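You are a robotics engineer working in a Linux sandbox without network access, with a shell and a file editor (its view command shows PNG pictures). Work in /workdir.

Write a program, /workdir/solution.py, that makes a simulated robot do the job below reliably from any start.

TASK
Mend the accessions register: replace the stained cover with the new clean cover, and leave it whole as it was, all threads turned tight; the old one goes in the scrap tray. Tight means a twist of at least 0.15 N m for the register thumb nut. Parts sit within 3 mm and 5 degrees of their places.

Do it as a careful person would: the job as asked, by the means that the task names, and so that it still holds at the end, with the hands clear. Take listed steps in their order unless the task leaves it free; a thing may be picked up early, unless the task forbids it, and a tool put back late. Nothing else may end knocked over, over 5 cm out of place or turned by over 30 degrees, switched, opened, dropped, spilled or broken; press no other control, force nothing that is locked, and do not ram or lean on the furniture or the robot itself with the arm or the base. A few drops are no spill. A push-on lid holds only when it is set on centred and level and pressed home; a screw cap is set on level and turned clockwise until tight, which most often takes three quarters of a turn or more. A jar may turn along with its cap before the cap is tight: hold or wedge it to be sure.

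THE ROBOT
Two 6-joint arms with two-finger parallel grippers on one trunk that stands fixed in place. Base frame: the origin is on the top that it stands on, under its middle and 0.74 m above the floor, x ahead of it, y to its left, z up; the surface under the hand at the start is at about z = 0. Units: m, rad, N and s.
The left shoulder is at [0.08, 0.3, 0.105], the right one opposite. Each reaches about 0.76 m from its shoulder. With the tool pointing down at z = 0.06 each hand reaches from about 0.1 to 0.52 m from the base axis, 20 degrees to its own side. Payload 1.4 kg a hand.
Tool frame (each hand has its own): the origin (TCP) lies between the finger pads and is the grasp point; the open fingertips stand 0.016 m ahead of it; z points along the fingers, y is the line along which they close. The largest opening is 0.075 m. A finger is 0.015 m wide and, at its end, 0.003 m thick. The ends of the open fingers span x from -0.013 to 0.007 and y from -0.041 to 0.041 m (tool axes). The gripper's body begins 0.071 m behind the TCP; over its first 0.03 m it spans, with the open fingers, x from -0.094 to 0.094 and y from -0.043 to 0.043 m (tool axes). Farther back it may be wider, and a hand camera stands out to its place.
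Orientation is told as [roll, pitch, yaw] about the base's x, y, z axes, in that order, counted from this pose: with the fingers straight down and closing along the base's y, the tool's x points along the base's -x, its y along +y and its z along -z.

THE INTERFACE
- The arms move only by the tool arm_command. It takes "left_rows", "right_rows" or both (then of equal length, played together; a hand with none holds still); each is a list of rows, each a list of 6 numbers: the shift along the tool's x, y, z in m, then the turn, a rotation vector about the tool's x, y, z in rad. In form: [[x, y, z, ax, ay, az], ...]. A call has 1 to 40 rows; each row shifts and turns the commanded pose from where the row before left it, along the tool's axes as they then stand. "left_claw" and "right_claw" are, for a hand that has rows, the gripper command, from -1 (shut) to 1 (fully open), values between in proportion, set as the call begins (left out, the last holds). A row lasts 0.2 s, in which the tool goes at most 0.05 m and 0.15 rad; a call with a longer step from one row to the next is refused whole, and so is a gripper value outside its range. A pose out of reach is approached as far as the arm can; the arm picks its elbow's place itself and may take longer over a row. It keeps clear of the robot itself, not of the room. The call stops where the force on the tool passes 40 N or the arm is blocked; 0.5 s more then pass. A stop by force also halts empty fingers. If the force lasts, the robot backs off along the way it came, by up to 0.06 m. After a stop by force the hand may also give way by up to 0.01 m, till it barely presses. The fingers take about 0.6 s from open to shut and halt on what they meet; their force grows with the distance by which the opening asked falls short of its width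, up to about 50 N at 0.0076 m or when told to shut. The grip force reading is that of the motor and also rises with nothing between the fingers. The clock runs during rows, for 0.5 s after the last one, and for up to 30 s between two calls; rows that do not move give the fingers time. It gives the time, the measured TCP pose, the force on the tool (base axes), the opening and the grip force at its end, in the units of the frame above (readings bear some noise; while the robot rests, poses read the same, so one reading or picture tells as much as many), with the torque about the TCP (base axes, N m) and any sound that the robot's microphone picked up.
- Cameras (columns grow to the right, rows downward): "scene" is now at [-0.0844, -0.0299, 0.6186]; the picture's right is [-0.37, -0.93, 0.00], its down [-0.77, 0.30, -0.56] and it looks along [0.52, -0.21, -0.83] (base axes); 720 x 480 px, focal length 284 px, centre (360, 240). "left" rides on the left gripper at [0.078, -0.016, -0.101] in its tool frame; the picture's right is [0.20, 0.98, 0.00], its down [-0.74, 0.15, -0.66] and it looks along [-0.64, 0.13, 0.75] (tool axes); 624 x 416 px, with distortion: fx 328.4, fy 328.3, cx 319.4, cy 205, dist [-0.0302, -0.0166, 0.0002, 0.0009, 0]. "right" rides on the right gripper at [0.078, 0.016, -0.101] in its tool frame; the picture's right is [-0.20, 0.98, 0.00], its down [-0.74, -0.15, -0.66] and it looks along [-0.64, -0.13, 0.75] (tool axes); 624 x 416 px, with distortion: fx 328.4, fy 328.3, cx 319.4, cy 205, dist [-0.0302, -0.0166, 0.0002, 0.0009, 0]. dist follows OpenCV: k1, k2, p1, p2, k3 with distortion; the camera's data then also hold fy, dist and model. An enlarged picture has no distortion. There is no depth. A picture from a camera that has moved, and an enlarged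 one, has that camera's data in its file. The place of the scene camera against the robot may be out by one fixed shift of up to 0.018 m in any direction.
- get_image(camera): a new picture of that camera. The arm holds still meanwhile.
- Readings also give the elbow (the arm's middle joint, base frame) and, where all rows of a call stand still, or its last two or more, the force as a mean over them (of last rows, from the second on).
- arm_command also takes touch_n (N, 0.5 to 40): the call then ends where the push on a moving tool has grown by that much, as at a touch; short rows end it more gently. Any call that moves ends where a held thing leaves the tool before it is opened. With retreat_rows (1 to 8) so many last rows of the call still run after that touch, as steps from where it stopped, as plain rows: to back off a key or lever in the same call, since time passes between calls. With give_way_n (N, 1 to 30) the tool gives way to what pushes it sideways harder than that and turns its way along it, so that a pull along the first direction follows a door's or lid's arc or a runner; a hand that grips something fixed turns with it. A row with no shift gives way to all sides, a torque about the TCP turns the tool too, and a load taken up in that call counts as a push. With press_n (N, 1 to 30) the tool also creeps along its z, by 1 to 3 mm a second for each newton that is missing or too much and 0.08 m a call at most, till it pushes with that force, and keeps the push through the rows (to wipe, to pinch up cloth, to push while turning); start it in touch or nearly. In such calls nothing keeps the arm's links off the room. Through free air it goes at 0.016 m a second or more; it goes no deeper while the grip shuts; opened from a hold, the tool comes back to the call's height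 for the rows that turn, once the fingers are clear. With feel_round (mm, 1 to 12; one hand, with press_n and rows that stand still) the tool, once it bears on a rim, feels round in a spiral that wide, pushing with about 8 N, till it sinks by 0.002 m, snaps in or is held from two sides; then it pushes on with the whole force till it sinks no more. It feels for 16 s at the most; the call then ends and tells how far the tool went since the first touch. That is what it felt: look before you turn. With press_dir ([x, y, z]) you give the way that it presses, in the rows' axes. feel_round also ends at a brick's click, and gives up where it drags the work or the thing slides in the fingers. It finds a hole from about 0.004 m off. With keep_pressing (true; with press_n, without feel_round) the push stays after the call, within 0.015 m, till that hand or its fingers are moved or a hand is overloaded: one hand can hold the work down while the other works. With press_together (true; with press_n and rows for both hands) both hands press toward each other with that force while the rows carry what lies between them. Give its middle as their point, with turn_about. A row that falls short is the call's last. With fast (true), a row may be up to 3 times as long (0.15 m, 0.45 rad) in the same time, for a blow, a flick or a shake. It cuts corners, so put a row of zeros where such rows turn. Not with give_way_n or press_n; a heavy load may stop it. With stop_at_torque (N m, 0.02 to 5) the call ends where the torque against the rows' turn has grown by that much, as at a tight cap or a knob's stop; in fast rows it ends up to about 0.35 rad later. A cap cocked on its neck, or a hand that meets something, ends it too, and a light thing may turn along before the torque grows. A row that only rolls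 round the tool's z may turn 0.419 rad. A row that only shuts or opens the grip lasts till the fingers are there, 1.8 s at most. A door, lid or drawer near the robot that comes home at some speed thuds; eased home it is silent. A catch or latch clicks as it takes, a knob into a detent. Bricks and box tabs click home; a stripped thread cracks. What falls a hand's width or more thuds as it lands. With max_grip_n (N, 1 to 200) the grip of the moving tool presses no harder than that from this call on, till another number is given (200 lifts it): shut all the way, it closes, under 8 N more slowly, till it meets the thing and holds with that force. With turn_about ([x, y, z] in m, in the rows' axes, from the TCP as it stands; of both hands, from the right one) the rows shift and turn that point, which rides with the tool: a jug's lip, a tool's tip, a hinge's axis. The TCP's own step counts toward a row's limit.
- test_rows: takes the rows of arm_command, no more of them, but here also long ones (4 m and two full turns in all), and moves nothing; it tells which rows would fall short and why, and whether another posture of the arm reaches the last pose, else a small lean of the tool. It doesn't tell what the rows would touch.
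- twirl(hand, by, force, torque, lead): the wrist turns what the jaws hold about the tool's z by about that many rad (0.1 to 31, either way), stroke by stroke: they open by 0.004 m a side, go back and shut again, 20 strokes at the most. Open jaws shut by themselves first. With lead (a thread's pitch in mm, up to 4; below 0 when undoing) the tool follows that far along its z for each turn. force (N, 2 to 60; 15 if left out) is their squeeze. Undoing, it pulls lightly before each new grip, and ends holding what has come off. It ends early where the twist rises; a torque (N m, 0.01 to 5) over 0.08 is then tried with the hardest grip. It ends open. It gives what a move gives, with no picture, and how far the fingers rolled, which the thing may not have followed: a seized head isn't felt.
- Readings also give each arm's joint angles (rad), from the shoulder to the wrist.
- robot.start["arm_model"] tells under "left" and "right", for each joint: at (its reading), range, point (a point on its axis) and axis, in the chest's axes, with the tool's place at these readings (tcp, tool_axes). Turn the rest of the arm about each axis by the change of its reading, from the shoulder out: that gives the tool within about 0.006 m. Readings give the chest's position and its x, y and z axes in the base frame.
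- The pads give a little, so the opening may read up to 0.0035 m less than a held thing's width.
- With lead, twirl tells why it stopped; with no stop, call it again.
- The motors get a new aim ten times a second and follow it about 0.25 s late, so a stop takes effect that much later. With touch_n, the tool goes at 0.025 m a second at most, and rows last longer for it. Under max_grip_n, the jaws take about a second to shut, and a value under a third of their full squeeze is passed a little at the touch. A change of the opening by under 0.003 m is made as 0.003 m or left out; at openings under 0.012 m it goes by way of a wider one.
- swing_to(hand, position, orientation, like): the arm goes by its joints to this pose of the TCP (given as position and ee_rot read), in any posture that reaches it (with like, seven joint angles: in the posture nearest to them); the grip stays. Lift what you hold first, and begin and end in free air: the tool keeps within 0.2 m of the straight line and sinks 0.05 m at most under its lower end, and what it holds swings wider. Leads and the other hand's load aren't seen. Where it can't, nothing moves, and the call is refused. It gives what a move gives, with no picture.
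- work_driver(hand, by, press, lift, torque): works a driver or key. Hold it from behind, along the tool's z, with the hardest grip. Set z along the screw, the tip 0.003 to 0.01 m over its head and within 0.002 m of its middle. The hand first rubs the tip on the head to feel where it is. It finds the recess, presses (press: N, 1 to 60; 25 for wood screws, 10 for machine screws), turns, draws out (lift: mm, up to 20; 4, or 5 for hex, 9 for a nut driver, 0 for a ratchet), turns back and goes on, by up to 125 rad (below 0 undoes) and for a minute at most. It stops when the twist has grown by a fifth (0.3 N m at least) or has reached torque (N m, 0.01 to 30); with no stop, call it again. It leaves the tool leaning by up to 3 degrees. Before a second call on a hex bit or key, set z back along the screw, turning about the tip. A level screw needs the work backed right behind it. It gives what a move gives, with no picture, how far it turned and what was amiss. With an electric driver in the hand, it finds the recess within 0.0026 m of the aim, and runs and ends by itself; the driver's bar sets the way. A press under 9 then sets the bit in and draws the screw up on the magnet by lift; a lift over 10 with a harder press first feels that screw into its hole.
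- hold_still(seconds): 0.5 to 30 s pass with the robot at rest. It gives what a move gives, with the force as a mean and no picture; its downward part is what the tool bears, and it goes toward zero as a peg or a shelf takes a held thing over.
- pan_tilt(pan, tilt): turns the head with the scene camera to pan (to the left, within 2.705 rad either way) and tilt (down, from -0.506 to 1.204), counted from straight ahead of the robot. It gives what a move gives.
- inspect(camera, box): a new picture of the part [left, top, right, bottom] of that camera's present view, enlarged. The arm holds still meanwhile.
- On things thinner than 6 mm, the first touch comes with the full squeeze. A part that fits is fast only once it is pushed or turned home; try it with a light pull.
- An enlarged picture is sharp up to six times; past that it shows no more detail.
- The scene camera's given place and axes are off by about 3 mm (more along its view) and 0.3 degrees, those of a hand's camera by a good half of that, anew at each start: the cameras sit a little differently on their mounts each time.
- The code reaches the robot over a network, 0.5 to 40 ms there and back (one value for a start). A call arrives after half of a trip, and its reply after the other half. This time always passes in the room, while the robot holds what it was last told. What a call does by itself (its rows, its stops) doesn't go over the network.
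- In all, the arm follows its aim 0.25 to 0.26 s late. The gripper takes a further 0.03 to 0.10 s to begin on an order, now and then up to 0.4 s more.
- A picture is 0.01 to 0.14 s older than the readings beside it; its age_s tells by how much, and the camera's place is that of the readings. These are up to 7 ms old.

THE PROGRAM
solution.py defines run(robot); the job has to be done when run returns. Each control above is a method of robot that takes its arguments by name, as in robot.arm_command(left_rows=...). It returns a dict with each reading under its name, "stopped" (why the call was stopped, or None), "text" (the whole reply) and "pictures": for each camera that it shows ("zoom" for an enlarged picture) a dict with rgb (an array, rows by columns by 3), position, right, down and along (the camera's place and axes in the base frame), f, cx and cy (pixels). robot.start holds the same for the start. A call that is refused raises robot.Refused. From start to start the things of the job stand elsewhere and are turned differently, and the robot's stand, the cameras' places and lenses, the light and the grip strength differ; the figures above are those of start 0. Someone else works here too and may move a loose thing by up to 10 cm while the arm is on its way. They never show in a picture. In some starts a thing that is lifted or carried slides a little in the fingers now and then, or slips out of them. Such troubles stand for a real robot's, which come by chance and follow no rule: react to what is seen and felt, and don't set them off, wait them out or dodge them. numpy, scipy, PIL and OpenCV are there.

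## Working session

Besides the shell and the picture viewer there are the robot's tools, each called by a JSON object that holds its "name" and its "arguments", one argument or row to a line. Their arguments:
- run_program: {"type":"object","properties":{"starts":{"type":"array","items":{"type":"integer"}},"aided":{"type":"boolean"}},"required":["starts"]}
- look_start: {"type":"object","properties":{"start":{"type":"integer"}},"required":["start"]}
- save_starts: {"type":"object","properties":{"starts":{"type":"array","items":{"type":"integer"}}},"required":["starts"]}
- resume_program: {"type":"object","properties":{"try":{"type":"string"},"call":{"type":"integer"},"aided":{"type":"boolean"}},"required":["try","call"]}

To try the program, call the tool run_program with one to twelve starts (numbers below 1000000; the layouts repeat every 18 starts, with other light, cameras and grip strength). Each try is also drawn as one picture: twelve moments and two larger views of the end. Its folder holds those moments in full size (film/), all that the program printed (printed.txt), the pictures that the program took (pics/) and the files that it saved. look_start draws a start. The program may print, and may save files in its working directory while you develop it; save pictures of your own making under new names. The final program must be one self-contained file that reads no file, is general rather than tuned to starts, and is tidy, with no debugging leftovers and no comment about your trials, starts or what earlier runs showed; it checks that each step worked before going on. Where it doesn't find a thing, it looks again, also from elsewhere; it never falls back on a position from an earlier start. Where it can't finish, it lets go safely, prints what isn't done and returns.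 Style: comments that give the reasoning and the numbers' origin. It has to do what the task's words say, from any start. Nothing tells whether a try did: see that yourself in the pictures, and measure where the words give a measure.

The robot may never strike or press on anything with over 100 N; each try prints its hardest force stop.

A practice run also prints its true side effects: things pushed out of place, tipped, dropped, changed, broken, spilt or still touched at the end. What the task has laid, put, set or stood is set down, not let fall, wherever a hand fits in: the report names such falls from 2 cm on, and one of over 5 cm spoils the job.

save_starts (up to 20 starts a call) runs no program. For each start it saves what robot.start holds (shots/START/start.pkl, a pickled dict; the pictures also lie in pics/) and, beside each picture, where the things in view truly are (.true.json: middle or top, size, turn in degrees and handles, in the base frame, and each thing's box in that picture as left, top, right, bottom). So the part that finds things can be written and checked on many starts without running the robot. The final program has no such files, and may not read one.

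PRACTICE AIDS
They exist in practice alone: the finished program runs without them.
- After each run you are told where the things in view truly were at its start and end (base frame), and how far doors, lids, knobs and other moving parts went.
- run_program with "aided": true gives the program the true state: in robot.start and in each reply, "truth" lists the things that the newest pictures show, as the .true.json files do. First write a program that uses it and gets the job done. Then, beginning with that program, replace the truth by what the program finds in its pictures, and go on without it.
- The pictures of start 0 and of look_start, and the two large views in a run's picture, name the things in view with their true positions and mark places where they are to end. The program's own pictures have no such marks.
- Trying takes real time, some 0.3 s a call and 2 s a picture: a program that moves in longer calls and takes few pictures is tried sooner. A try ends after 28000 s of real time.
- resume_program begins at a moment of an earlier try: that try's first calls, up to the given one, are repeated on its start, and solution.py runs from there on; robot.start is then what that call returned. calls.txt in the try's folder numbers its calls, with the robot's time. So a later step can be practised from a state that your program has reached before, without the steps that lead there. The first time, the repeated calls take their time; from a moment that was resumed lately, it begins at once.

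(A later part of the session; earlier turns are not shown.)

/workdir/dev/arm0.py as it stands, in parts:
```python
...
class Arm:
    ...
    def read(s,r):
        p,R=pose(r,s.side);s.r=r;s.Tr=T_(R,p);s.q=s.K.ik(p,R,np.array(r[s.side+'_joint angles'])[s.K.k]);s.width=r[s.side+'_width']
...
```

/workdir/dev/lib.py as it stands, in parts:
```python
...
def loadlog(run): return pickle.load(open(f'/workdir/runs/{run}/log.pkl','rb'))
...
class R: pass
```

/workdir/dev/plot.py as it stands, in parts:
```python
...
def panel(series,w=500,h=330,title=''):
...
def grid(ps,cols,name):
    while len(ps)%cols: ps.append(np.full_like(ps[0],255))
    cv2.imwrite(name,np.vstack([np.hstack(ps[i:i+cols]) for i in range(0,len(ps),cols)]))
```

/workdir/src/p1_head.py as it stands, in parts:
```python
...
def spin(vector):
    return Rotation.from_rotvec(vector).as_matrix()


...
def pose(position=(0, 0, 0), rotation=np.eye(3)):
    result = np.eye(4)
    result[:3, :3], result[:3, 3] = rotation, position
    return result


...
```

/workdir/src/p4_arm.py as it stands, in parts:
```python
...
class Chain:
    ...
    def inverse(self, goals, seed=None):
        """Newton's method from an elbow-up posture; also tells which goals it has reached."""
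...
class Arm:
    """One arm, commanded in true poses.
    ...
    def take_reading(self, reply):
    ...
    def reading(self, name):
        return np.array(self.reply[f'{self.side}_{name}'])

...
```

```bash
cd /workdir; cut -c1-175 runs/013_start20/trace.txt | head -150
```

```text
[0 0] ===== find
[0 0] > survey 
[1 6]   mv l 22   tcp [232.8 304.1 331.2] miss [-4.  4.  2.] [-24 -18   3   0  -6 -19] w 75.000 F [-0.2  2.9  2.1] Mz -0.070
[2 11]   mv r 22   tcp [ 232.2 -303.2  329.3] miss [-4.6 -3.3  0.1] [-17 -18   8   3  -1 -11] w 75.000 F [1. 0. 2.] Mz 0.040
[5 12] fit register_edges OK 316 0.860 [ 0.8 -2.6 -0.1] [-0.5 -0.2 -1. ]
[6 12] fit cover_edges OK 432 1.000 [0.1 2.9 4. ] [ 0.1 -0.5 -0.5]
[7 16] CHECKPOINT find call 7
[7 16] ===== pull
[8 18] CHECKPOINT pull call 8
[8 18] ===== nut0
[8 18] > unscrew 0
[8 18] > reach_nut 0 0
[8 18] > hold
[10 25]   mv r 27   tcp [350.4 -39.4 112.7] miss [2.3 0.9 0.7] [  4  25 -43  27  14   2] w 75.000 F [-5.  -4.6 -2.1] Mz 0.050
[11 25] fit register_edges OK 207 0.690 [-11.5  -0.8   1.8] [ 1.4 -2.3  3.6]
[13 34]   mv r 10   tcp [346.8 -67.3  76.1] miss [-2.6  1.9 -4.8] [  1   7  13  -9 -16  -1] w 0.000 F [5.9 3.1 1.3] Mz 0.040
[14 35]   mv r 3   tcp [349.9 -68.4  52. ] miss [ 0.5  0.7 -0.8] [-2  8 -7  3 -7  0] w 0.000 F [-0.7  0.2  1.6] Mz 0.000
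[15 38]   mv r 5  T tcp [346.9 -67.6  42.5] miss [-2.4  1.5  6.6] [  4  -4 -18  29  -6   2] w 0.000 F [3.3 0.4 9.6] Mz 0.050
[16 39] > approach left register  0.052
[18 46]   mv l 20   tcp [293.8 104.8 101.4] miss [ 0.4 -2.7 -3.4] [  9  20 -11   3  11  19] w 52.000 F [-0.3 -0.4  1.7] Mz 0.050
[19 46] fit register_edges OK 202 0.700 [-11.9  10.3   2.2] [-1.7  0.4 -4.9]
[20 48]   mv l 2   tcp [290.3 103.2  74.6] miss [-1.7 -3.5  1.8] [  0   5 -13  10 -24  -7] w 52.000 F [ 3.9 -2.9  1.2] Mz -0.050
[21 48] fit register_edges OK 176 0.740 [-0.1  1.5 -0.7] [-0.1  0.1 -0.3]
[22 49]   mv l 2   tcp [291.  105.7  52.6] miss [-0.9 -0.9 -2.4] [ 1 10 -1  0 -6 -2] w 52.000 F [1.3 0.3 1. ] Mz -0.050
[23 50]   mv l 1   tcp [292.3 106.2  56.4] miss [ 0.5 -0.5  1.6] [-1 -9  4 -6 -2  0] w 52.000 F [ 3.6 -3.3  1. ] Mz -0.060
[24 52]   mv l 1   tcp [291.7 105.7  53.6] miss [-0.1 -1.  -1.3] [ 2  8 -4  1 -2  1] w 52.000 F [-2.6  3.2 -1.8] Mz -0.060
[25 55]   mv l 9 F  tcp [292.8 102.8  59.3] miss [-2.6 -3.1  4.3] [  9 -21   5  -3  -7  -5] w 52.000 F [ 2.4 -1.7 -0.2] Mz 0.040
[26 55] fit register_edges OK 147 0.740 [ 5.1 -0.4 -2.8] [0.3 0.3 0. ]
[27 56]   mv l 2   tcp [294.4 103.1  54.7] miss [-0.7 -1.9 -0.7] [ 4  3  0 -2 -3 -7] w 52.000 F [-3.5  1.3 -2. ] Mz -0.030
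[28 58]   mv l 1   tcp [293.3 106.1  57.4] miss [-1.4  0.6  2.6] [  2 -16   7   0   0   2] w 52.000 F [ 3.  -3.2  1.4] Mz -0.020
[29 59]   mv l 1   tcp [294.4 106.4  54.9] miss [-0.3  0.9  0.1] [ 0 -4  5 -1  2 -6] w 52.000 F [-3.3  1.6 -1.4] Mz 0.050
[31 66]   mv l 17 F T tcp [291.4 103.5  55.6] miss [-1.   0.4  0.8] [  2 -10   8  -5   3  -8] w 23.600 F [ 1.7  0.2 -0.4] Mz -0.050
[32 71]   mv l 14 F  tcp [293.2 105.9  57.5] miss [-1.5  0.4  2. ] [  2 -14   7  -1  -3   2] w 51.600 F [ 2.3 -4.   0.6] Mz 0.060
[33 71] fit register_edges OK 143 0.730 [-0.8 -0.8 -1.3] [ 0.   0.2 -0.1]
[34 72]   mv l 1   tcp [294.3 105.2  55.5] miss [-0.3 -0.5 -0. ] [ 2  0  0 -1  0 -1] w 51.600 F [-3.6  2.3 -1.3] Mz 0.060
[36 78]   mv l 17 F T tcp [291.1 105.2  55.8] miss [-1.4  1.8  0.3] [  2 -12  10  -1   8   1] w 24.400 F [ 4.1 -2.8  0.1] Mz -0.070
[37 83]   mv l 15 F  tcp [293.3 105.9  58.3] miss [-1.3  0.3  2.2] [  6 -14   7  -3   5   8] w 52.400 F [ 2.4 -4.   1.1] Mz 0.060
[38 83] fit register_edges OK 144 0.740 [ 0.1 -0.8 -1.6] [ 0.1  0.1 -0.1]
[39 85]   mv l 1   tcp [293.6 105.2  55.7] miss [-1.3 -0.5 -0.5] [ 3  2 -1  4 -3 -2] w 52.400 F [-2.4  1.9 -0.6] Mz 0.020
[41 91]   mv l 17 F T tcp [290.2 102.5  56.7] miss [-2.5 -0.9  0.6] [  4 -15  16 -13  -4  -8] w 23.600 F [ 3.4 -0.7  0.5] Mz -0.070
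[42 96]   mv l 14 F  tcp [293.7 105.5  59.1] miss [-1.1 -0.2  2.4] [  5 -12   4  -1   4   4] w 51.600 F [ 1.2 -3.4  0.4] Mz 0.030
[43 96] fit register_edges OK 139 0.700 [ 0.3 -0.5 -1. ] [ 0.1  0.1 -0.1]
[44 98]   mv l 1   tcp [294.  105.   56.2] miss [-1.  -0.6 -0.6] [ 1 -1  3 -2 -4 -4] w 51.600 F [-4.   1.5 -0.7] Mz 0.050
[46 104]   mv l 17 F T tcp [290.2 102.9  56.6] miss [-2.5 -0.3 -0.1] [  9 -10  11  -8   7 -13] w 23.600 F [ 3.1 -2.4 -0.3] Mz -0.040
[47 109]   mv l 14 F  tcp [292.6 105.3  60.3] miss [-2.3 -0.3  2.9] [  5 -14   3   4  -4   5] w 51.600 F [ 1.7 -3.6  1.2] Mz 0.060
[48 109] fit register_edges OK 146 0.730 [-0.5  0.4  0. ] [-0.1  0.   0. ]
[49 111]   mv l 1   tcp [293.3 105.6  56.1] miss [-1.4 -0.2 -1.3] [ 6  2  4 -1  3  2] w 51.600 F [-3.7  2.  -1.1] Mz 0.020
[51 118]   mv l 17 F T tcp [290.9 104.1  56.9] miss [-1.5  0.8 -0.5] [  2  -9  12  -9   4 -10] w 23.600 F [ 3.  -0.9 -0.3] Mz -0.090
[52 122]   mv l 14 F  tcp [292.  104.6  60.4] miss [-2.7 -1.2  2.4] [  8 -16   8  -3  -4   6] w 51.600 F [ 2.4 -2.9  0.6] Mz 0.060
[53 122] fit register_edges OK 147 0.740 [ 0.7  0.1 -0.4] [0.  0.1 0. ]
[54 124]   mv l 1   tcp [293.6 105.1  58.3] miss [-1.3 -0.4  0.3] [ 3 -1  0  3 -2  1] w 51.600 F [-3.1  2.1 -1.5] Mz 0.060
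[56 130]   mv l 17 F T tcp [290.6 104.   58.9] miss [-1.9  0.9  0.9] [  2 -11   7  -1   3  -8] w 23.600 F [ 3.5 -0.3 -0.3] Mz -0.050
[57 135]   mv l 14 F  tcp [292.9 104.8  60.6] miss [-1.9 -0.8  2. ] [  5 -12   5  -1  -3   6] w 51.600 F [ 1.4 -2.8  1.2] Mz 0.000
[58 135] fit register_edges OK 148 0.730 [ 0.1 -0.2 -0.3] [-0.   0.1  0. ]
[59 137]   mv l 1   tcp [295.1 103.4  58.6] miss [ 0.2 -2.3 -0. ] [ 5  6 -6  0  0  1] w 51.600 F [-3.7  1.7 -1.2] Mz 0.040
[60 138]   mv l 1   tcp [293.1 105.3  61.6] miss [-1.7 -0.4  2.9] [  5 -15   4   2  -1  -5] w 51.600 F [ 2.5 -3.6  1. ] Mz 0.020
[61 139]   mv l 1   tcp [295.3 103.5  55.9] miss [ 0.5 -2.2 -2.8] [ 5 15 -6 -4  1  4] w 51.600 F [-3.4  2.6 -0.8] Mz -0.010
[63 146]   mv l 16 F T tcp [290.1 102.4  56.8] miss [-2.5 -0.8 -1.8] [  5  -7  16 -15  -2 -11] w 23.600 F [ 3.4 -0.8  1.7] Mz -0.070
[64 151]   mv l 14 F  tcp [293.3 104.9  62.5] miss [-1.5 -0.8  3.3] [  7 -14   2   1   2   5] w 51.600 F [ 1.7 -3.8  1. ] Mz 0.010
[65 151] fit register_edges OK 140 0.680 [ 0.1 -0.4 -0.8] [ 0.1  0.1 -0. ]
[66 152]   mv l 1   tcp [293.5 103.8  59.3] miss [-1.6 -1.9  0. ] [ 8 -5  5 -6 -1  1] w 51.600 F [-3.6  2.4 -0.8] Mz 0.070
[67 154]   mv l 1   tcp [293.3 103.9  59.3] miss [-1.8 -1.8  0. ] [ 8 -1  1  0 -1 -1] w 51.600 F [-3.7  1.6 -1.8] Mz 0.040
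[68 155]   mv l 1   tcp [293.9 104.3  59.4] miss [-1.1 -1.4  0.2] [ 6 -1  1 -1  1  0] w 51.600 F [-3.5  0.8 -1.3] Mz 0.020
[70 161]   mv l 17 F T tcp [290.1 103.   60.2] miss [-2.7 -0.2  0.9] [  6 -14  12  -6   1  -6] w 23.600 F [ 3.6 -0.6  0.9] Mz -0.050
[71 166]   mv l 14 F  tcp [292.3 104.9  63.9] miss [-2.7 -0.8  4. ] [  7 -20   5   2  -3   5] w 51.600 F [ 1.5 -3.4  0.2] Mz 0.080
[72 166] fit register_edges OK 147 0.730 [ 0.1  0.4 -0.1] [-0.   0.1  0. ]
[73 168]   mv l 1   tcp [294.1 104.4  60.9] miss [-0.8 -1.3  1. ] [ 7 -3  0 -1  3  2] w 51.600 F [-3.1  2.3 -0.7] Mz 0.030
[75 174]   mv l 17 F T tcp [290.1 102.5  61.3] miss [-2.5 -0.7  1.4] [  5 -13  10  -5  -2  -4] w 23.600 F [3.  0.6 0.6] Mz -0.060
[76 179]   mv l 14 F  tcp [293.3 105.6  63.5] miss [-1.6 -0.1  3. ] [  6 -14   4   1   3   9] w 51.600 F [ 1.5 -4.2  2.1] Mz 0.030
[77 179] fit register_edges OK 145 0.700 [ 0.4 -0.4 -0.6] [ 0.1 -0.   0. ]
[78 180]   mv l 1   tcp [294.8 105.   60.8] miss [-0.5 -0.7  0.2] [ 1 -4  4 -4 -2 -5] w 51.600 F [-3.6  2.2 -0.3] Mz 0.060
[80 187]   mv l 17 F T tcp [290.4 102.   61.6] miss [-2.6 -1.3  1.1] [  2 -13  12  -8 -11  -6] w 23.600 F [ 2.7 -1.6  0.4] Mz -0.060
[81 189]   mv l 3  T tcp [288.8 101.5  73.2] miss [-1.6 -0.5  2.5] [  5 -11   1   5   0  11] w 23.600 F [ 0.4  0.9 -2.2] Mz -0.020
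[81 189] > carry_nut  -0.949
[82 190]   mv l 1   tcp [287.  101.3  75.2] miss [-1.9  0.1 -1.7] [ 3  6  0  6  0 -1] w 23.600 F [-2.9  3.  -2.5] Mz -0.040
[83 197]   mv l 29   tcp [214.6  93.7  67.5] miss [-0.3  0.1  1.4] [  1 -13   7  -6   1   2] w 23.600 F [ 2.5 -3.5  0.2] Mz 0.020
[83 197] > put_down left  0.052
[84 199]   mv l 5   tcp [212.9  95.9  22.8] miss [-2.   2.3 -0. ] [ 1 -7  9  2 -1 -3] w 23.600 F [-0.8 -0.5  1.5] Mz 0.030
[85 201]   mv l 3  T tcp [213.5  96.1  18.5] miss [-1.3  2.5  2.7] [ -1 -10   1  14   1   1] w 23.600 F [-0.4  1.1  5.1] Mz -0.020
[87 205]   mv l 7   tcp [212.7  93.3  90.2] miss [ 1.1 -0.3  4.2] [ -1 -14  -4   2   3   2] w 51.600 F [ 0.4 -0.7 -3.1] Mz -0.030
[88 205] fit nut_edges OK 89 0.920 [2.6 1.3 2.1] [ 0.1 -0.   0.1]
[89 206] CHECKPOINT nut0 call 89
[89 206] ===== nut1
[89 206] > unscrew 1
[89 206] > reach_nut 1 0
[89 206] > hold
[89 206] > approach left register  0.052
[91 211]   mv l 14   tcp [376.  113.9 103. ] miss [ 0.3 -0.5 -1.1] [ 3  4 -1 -1  4  2] w 51.600 F [-6.7  2.3 -3.6] Mz 0.030
[92 211] fit register_edges OK 119 0.530 [ 1.6 -3.6 -0.1] [0.4 0.1 0. ]
[93 213]   mv l 2   tcp [373.8 115.8  70.8] miss [-0.7  0.4 -1.4] [-1 -1  8 -5 -3 -1] w 51.600 F [ 5.7 -2.9  0.7] Mz 0.060
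[94 213] fit register_edges OK 114 0.640 [-1.3  0.8 -0.9] [-0.1 -0.1 -0.1]
[95 215]   mv l 2   tcp [373.6 113.8  54.4] miss [-1.1 -0.8 -0.4] [4 1 0 2 1 2] w 51.600 F [0.7 0.3 2.3] Mz -0.090
[96 216]   mv l 1   tcp [374.6 115.9  55.3] miss [-0.1  1.3  0.5] [-2 -1  0  4  1  0] w 51.600 F [ 2.5 -1.6  0.7] Mz 0.020
[97 219]   mv l 9 F  tcp [378.6 113.6  57.4] miss [ 0.4 -0.7  2.7] [  1   0 -11   9  -1   6] w 51.600 F [ 3.5 -3.5  0.6] Mz 0.020
[98 219] fit register_edges OK 158 0.600 [0.9 0.7 0.4] [0.1 0.  0.1]
[99 220]   mv l 1   tcp [377.7 112.4  56.8] miss [-0.5 -1.5  2. ] [ 5 -1 -6  7  3  0] w 51.600 F [ 4.3 -2.6  0.4] Mz 0.020
[100 222]   mv l 1   tcp [378.2 113.7  54.4] miss [ 0.  -0.2 -0.4] [-1 -1  3 -4 -4 -2] w 51.600 F [ 1.3 -2.   1.6] Mz 0.020
[102 228]   mv l 16 F T tcp [374.  107.7  54.8] miss [-2.2 -3.3  0. ] [  4  -5  10 -11 -15  -5] w 23.600 F [ 3.  -1.2  1.7] Mz -0.070
[103 233]   mv l 14 F  tcp [378.6 114.2  57.2] miss [0.5 0.2 1.7] [-3 -2 -4  4 -4  1] w 51.600 F [ 2.8 -2.4  1.5] Mz 0.070
[104 233] fit register_edges OK 163 0.610 [0.3 0.  0.2] [ 0.  -0.1  0.1]
[106 239]   mv l 16 F T tcp [373.8 107.2  55.7] miss [-2.5 -3.7  0.3] [  5  -7  11 -12 -15  -7] w 23.600 F [ 3.2 -2.1  0.5] Mz -0.060
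[107 245]   mv l 14 F  tcp [376.6 114.5  57.9] miss [-1.6  0.6  1.8] [  1 -10   5   2  -2   4] w 51.600 F [ 2.3 -4.   1.3] Mz 0.040
[108 245] fit register_edges OK 165 0.620 [ 0.2 -0.5  0.1] [0.1 0.  0. ]
[108 245] Traceback (most recent call last):
  File "solution.py", line 1437, in run
    try: go()
         ~~^^
  File "solution.py", line 1447, in go
    stages([('find',Job.find_things),('pull',Job.draw_near_new_cover),('nut0',lambda j:j.take_nut_off(j.posts_near_first()[0])),('nut1',lambda j:j.take_nut_off(j.posts_near_fi
    ~~~~~~^^^^^^^^^^^^^^^^^^^^^^^^^^^^^^^^^^^^^^^^^^^^^^^^^^^^^^^^^^^^^^^^^^^^^^^^^^^^^^^^^^^^^^^^^^^^^^^^^^^^^^^^^^^^^^^^^^^^^^^^^^^^^^^^^^^^^^^^^^^^^^^^^^^^^^^^^^^^^^^^^^^^^
  File "solution.py", line 1432, in stages
    say('=====',n);f(job);checkpoint(job,n)
                   ~^^^^^
  File "solution.py", line 1447, in <lambda>
    stages([('find',Job.find_things),('pull',Job.draw_near_new_cover),('nut0',lambda j:j.take_nut_off(j.posts_near_first()[0])),('nut1',lambda j:j.take_nut_off(j.posts_near_fi
                                                                                                                                                 ~~~~~~~~~~~~~~^^^^^^^^^^^^^^^^
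  File "solution.py", line 1208, in take_nut_off
    self.unscrew(post)
    ~~~~~~~~~~~~^^^^^^
  File "solution.py", line 1405, in g
    say('>',name,*[getattr(x,'side',None) or getattr(x,'name',None) or (x if np.isscalar(x) else '') for x in a]);return f(s,*a,**k)
                                                                                                                         ~^^^^^^^^^^
  File "solution.py", line 1170, in unscrew
    self.wind_back(post, 0)
    ~~~~~~~~~~~~~~^^^^^^^^^
  File "solution.py", line 1135, in wind_back
    arm.settle(self.arc_poses(post, [share])[0], within=0.002)
    ~~~~~~~~~~^^^^^^^^^^^^^^^^^^^^^^^^^^^^^^^^^^^^^^^^^^^^^^^^
  File "solution.py", line 695, in settle
    self.line(goal, step=0.015)
    ~~~~~~~~~^^^^^^^^^^^^^^^^^^
  File "solution.py", line 687, in line
    raise Trouble(f'the {self.side} hand cannot reach')
<run_path>.Trouble: the left hand cannot reach
```

```bash
cd /workdir && cut -c1-165 runs/013_start31/trace.txt | awk 'NR<42 || NR>122' | grep -v '^  ' | head -85
```

```text
[0 0] ===== find
[0 0] > survey 
[1 6]   mv l 22   tcp [231.9 302.  329.8] miss [-4.7  2.1  0.6] [ -4 -20   9   0   8  -4] w 75.000 F [0.1 0.6 1.8] Mz 0.040
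[2 10]   mv r 15   tcp [ 231.2 -305.1  334.5] miss [-5.4 -5.   5.3] [-24 -20  -9   4   3 -10] w 75.000 F [-0.2  1.1 -3.2] Mz -0.030
[5 11] fit register_edges OK 292 0.920 [ 5.3 -1.  10.7] [-0.  -0.8 -1.2]
[6 11] fit cover_edges OK 432 1.000 [ 2.   4.1 -2. ] [-0.1 -0.3 -0.3]
[7 15] CHECKPOINT find call 7
[7 15] ===== pull
[7 15] > pull_nearer clean cover
[7 15] > approach left clean cover  0.040
[9 25]   mv l 34   tcp [643.1 411.7  83.4] miss [ 2.7 -1.9 -1.6] [  6  44 -80  36   7   1] w 40.000 F [-3.7  0.   0.1] Mz -0.070
[10 25] fit cover_edges OK 44 0.940 [ 7.7 -1.9 -5.3] [1.3 0.5 0.7]
[11 27]   mv l 3   tcp [637.1 414.1  30.7] miss [-3.2  0.  -5.3] [ -2 -28  72 -29  -2   5] w 40.000 F [-3.8 -0.1  0. ] Mz 0.040
[12 27] fit cover_edges OK 208 1.000 [ 0.6  1.1 -2. ] [-0.1 -1.1 -0.5]
[13 29]   mv l 1   tcp [637.8 415.6  17.6] miss [-2.2  1.9 -0.5] [ -3  13 -27  25   5   7] w 40.000 F [6.  1.6 4.4] Mz 0.080
[14 30]   mv l 1   tcp [638.3 411.9  17.5] miss [-1.7 -1.8 -0.5] [ 3 -1  1  8  3  6] w 40.000 F [2.8 0.7 3. ] Mz 0.100
[15 31]   mv l 1   tcp [639.  414.2  18. ] miss [-1.   0.5 -0.1] [ -3   8 -17  15  -4   4] w 40.000 F [-3.3 -1.3  0.5] Mz 0.050
[16 36]   mv l 19  T tcp [535.6 390.9  17.5] miss [ 8.3  0.4 -0.6] [  3  11  -6 -32   0  -4] w 40.000 F [5.6 2.2 2.4] Mz 0.010
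[17 38]   mv l 2   tcp [536.8 391.3  16.4] miss [-6.7 -1.2 -9.1] [ 0  8 15  7  0  0] w 40.000 F [-6.8 -1.2  1.3] Mz 0.030
[18 40]   mv l 7   tcp [536.9 391.1  78. ] miss [ 0.1 -0.2 -8. ] [  0  24 -12  10  -1  -1] w 40.000 F [-1.2 -0.4 -2.9] Mz 0.010
[19 40] fit cover_edges OK 99 1.000 [ 0.8 -0.3  2. ] [ 0.3 -0.2  0.2]
[20 42] CHECKPOINT pull call 20
[20 42] ===== nut0
[20 42] > unscrew 0
[20 42] > reach_nut 0 0
[20 42] > hold
[21 43]   mv l 1   tcp [538.7 391.4  86.4] miss [1.8 0.5 0.6] [ 0  1 -2 -6  1  0] w 40.000 F [ 0.3  0.4 -2.4] Mz 0.070
[22 49]   mv l 24   tcp [237.9 297.1 335.8] miss [-4.5  1.1  3. ] [-14 -10 -10  11 -11  -8] w 40.000 F [-0.1  2.4  1.7] Mz -0.060
[24 58]   mv r 30   tcp [323.6  91.6 105.9] miss [-6.3  7.6 -6.1] [ 17  11   4 -14  -9  -1] w 75.000 F [-4.2 -6.  -1.6] Mz 0.050
[25 58] fit register_edges OK 263 0.900 [15.2  4.1  3.6] [-0.2  3.6 -1. ]
[27 70]   mv r 22   tcp [307.2  64.8  76.5] miss [-5.8  0.1 -4.1] [  3   5   5   7 -21   2] w 0.000 F [3.8 4.5 0.7] Mz -0.090
[28 71]   mv r 3   tcp [313.1  62.1  50.8] miss [ 0.  -2.6 -1.6] [-4  2  1  8 -2 -7] w 0.000 F [-0.7 -0.1  1.2] Mz -0.040
[29 73]   mv r 1   tcp [313.7  65.8  52.9] miss [0.6 1.1 0.4] [ 1  0 -1 -3  3 -2] w 0.000 F [1.7 0.7 0.5] Mz 0.070
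[30 75]   mv r 5  T tcp [312.9  63.2  42.6] miss [-0.2 -1.5  7.1] [ -2  -9 -15  26  -1   2] w 0.000 F [ 0.3 -0.3  7.2] Mz 0.030
[31 76] > approach left register  0.052
[33 84]   mv l 25   tcp [425.7 204.3 100.8] miss [ 2.  -4.7 -4. ] [ 11  18 -12  -2  -1  -1] w 52.000 F [-6.1  2.3 -1.1] Mz -0.040
[34 84] fit register_edges OK 160 0.950 [ 0.5 -0.4  1. ] [ 0.3 -0.8  0.8]
[35 86]   mv l 2   tcp [422.2 208.   69.6] miss [-3.1 -0.8 -2.9] [ 3 -2 17 -5 -1  2] w 52.000 F [ 5.4 -1.8 -0.2] Mz 0.050
[36 86] fit register_edges OK 115 0.850 [ 1.9  0.8 -0.3] [-0.   0.  -0.2]
[37 88]   mv l 2   tcp [424.8 208.1  52.8] miss [-0.5 -1.7 -2. ] [  4  15 -13  12  -3   1] w 52.000 F [ 0.8 -0.8  1.2] Mz 0.050
[38 89]   mv l 1   tcp [425.9 209.4  57. ] miss [ 0.6 -0.3  2.2] [ 1 -3 -5  4 -1 -5] w 52.000 F [ 5.  -3.   0.4] Mz 0.080
<run_path>.Trouble: the jaws missed a thumb nut
```

```bash
cd /workdir && cat > dev/t8.py <<'E'
exec(open('/workdir/dev/lib.py').read());sys.path.insert(0,'dev');from plot import *
# commanded joint angles by integrating the rows; lag against direction of the last motion
def series(run,side='left'):
    L=loadlog(run);rb=R();rb.start=L['start'];a=Arm(rb,side);C=a.read_pose.copy();aim=a.angles.copy();out=[]
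    for e in L['log']:
        if e['name']!='arm_command' or side+'_rows' not in e['kw']: continue
        q0=a.angles.copy();aim0=aim.copy();prev=aim.copy();last=np.zeros(6)
        for row in e['kw'][side+'_rows']:
            C=C@pose(row[:3],spin(row[3:]));aim=a.chain.inverse(C[None],aim)[0][0];d=aim-prev;last=np.where(abs(d)>3e-4,d,last);prev=aim.copy()
        a.take_reading(e['r'])
        if e['r']['stopped']: C=a.read_pose.copy();aim=a.angles.copy();continue
        out.append(dict(n=e['n'],lag=aim-a.angles,dq=a.angles-q0,daim=aim-aim0,last=last,fast=e['kw'].get('fast',False),w=a.width,q=a.angles.copy(),r=norm((a.read_pose[:3,3]-a.base)[:2]),rows=len(e['kw'][side+'_rows']),F=a.reading('wrist_force')))
    return out
if __name__=='__main__':
  ps=[]
  for run in sys.argv[1:]:
    S=[s for s in series(run) if s['w']>.035]
    for j in range(6):
        g=lambda c:([s['n'] for s in S if c(s)],[s['lag'][j]*1e3 for s in S if c(s)])
        sets=[g(lambda s:not s['fast'] and s['dq'][j]>.002 and s['rows']>6),g(lambda s:not s['fast'] and s['dq'][j]<-.002 and s['rows']>6),g(lambda s:not s['fast'] and s['dq'][j]>.002 and s['rows']<=6),g(lambda s:not s['fast'] and s['dq'][j]<-.002 and s['rows']<=6),g(lambda s:s['fast'])]
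        ps.append(panel([x if len(x[0]) else ([0],[0]) for x in sets],w=480,h=300,title=f'{run} j{j} long+ blue, long- red, short+ green, short- orange'))
  grid(ps,3,'tmp/m.png')
E
python3 dev/t8.py 013_start20 013_start31
```

```text
(no output)
```

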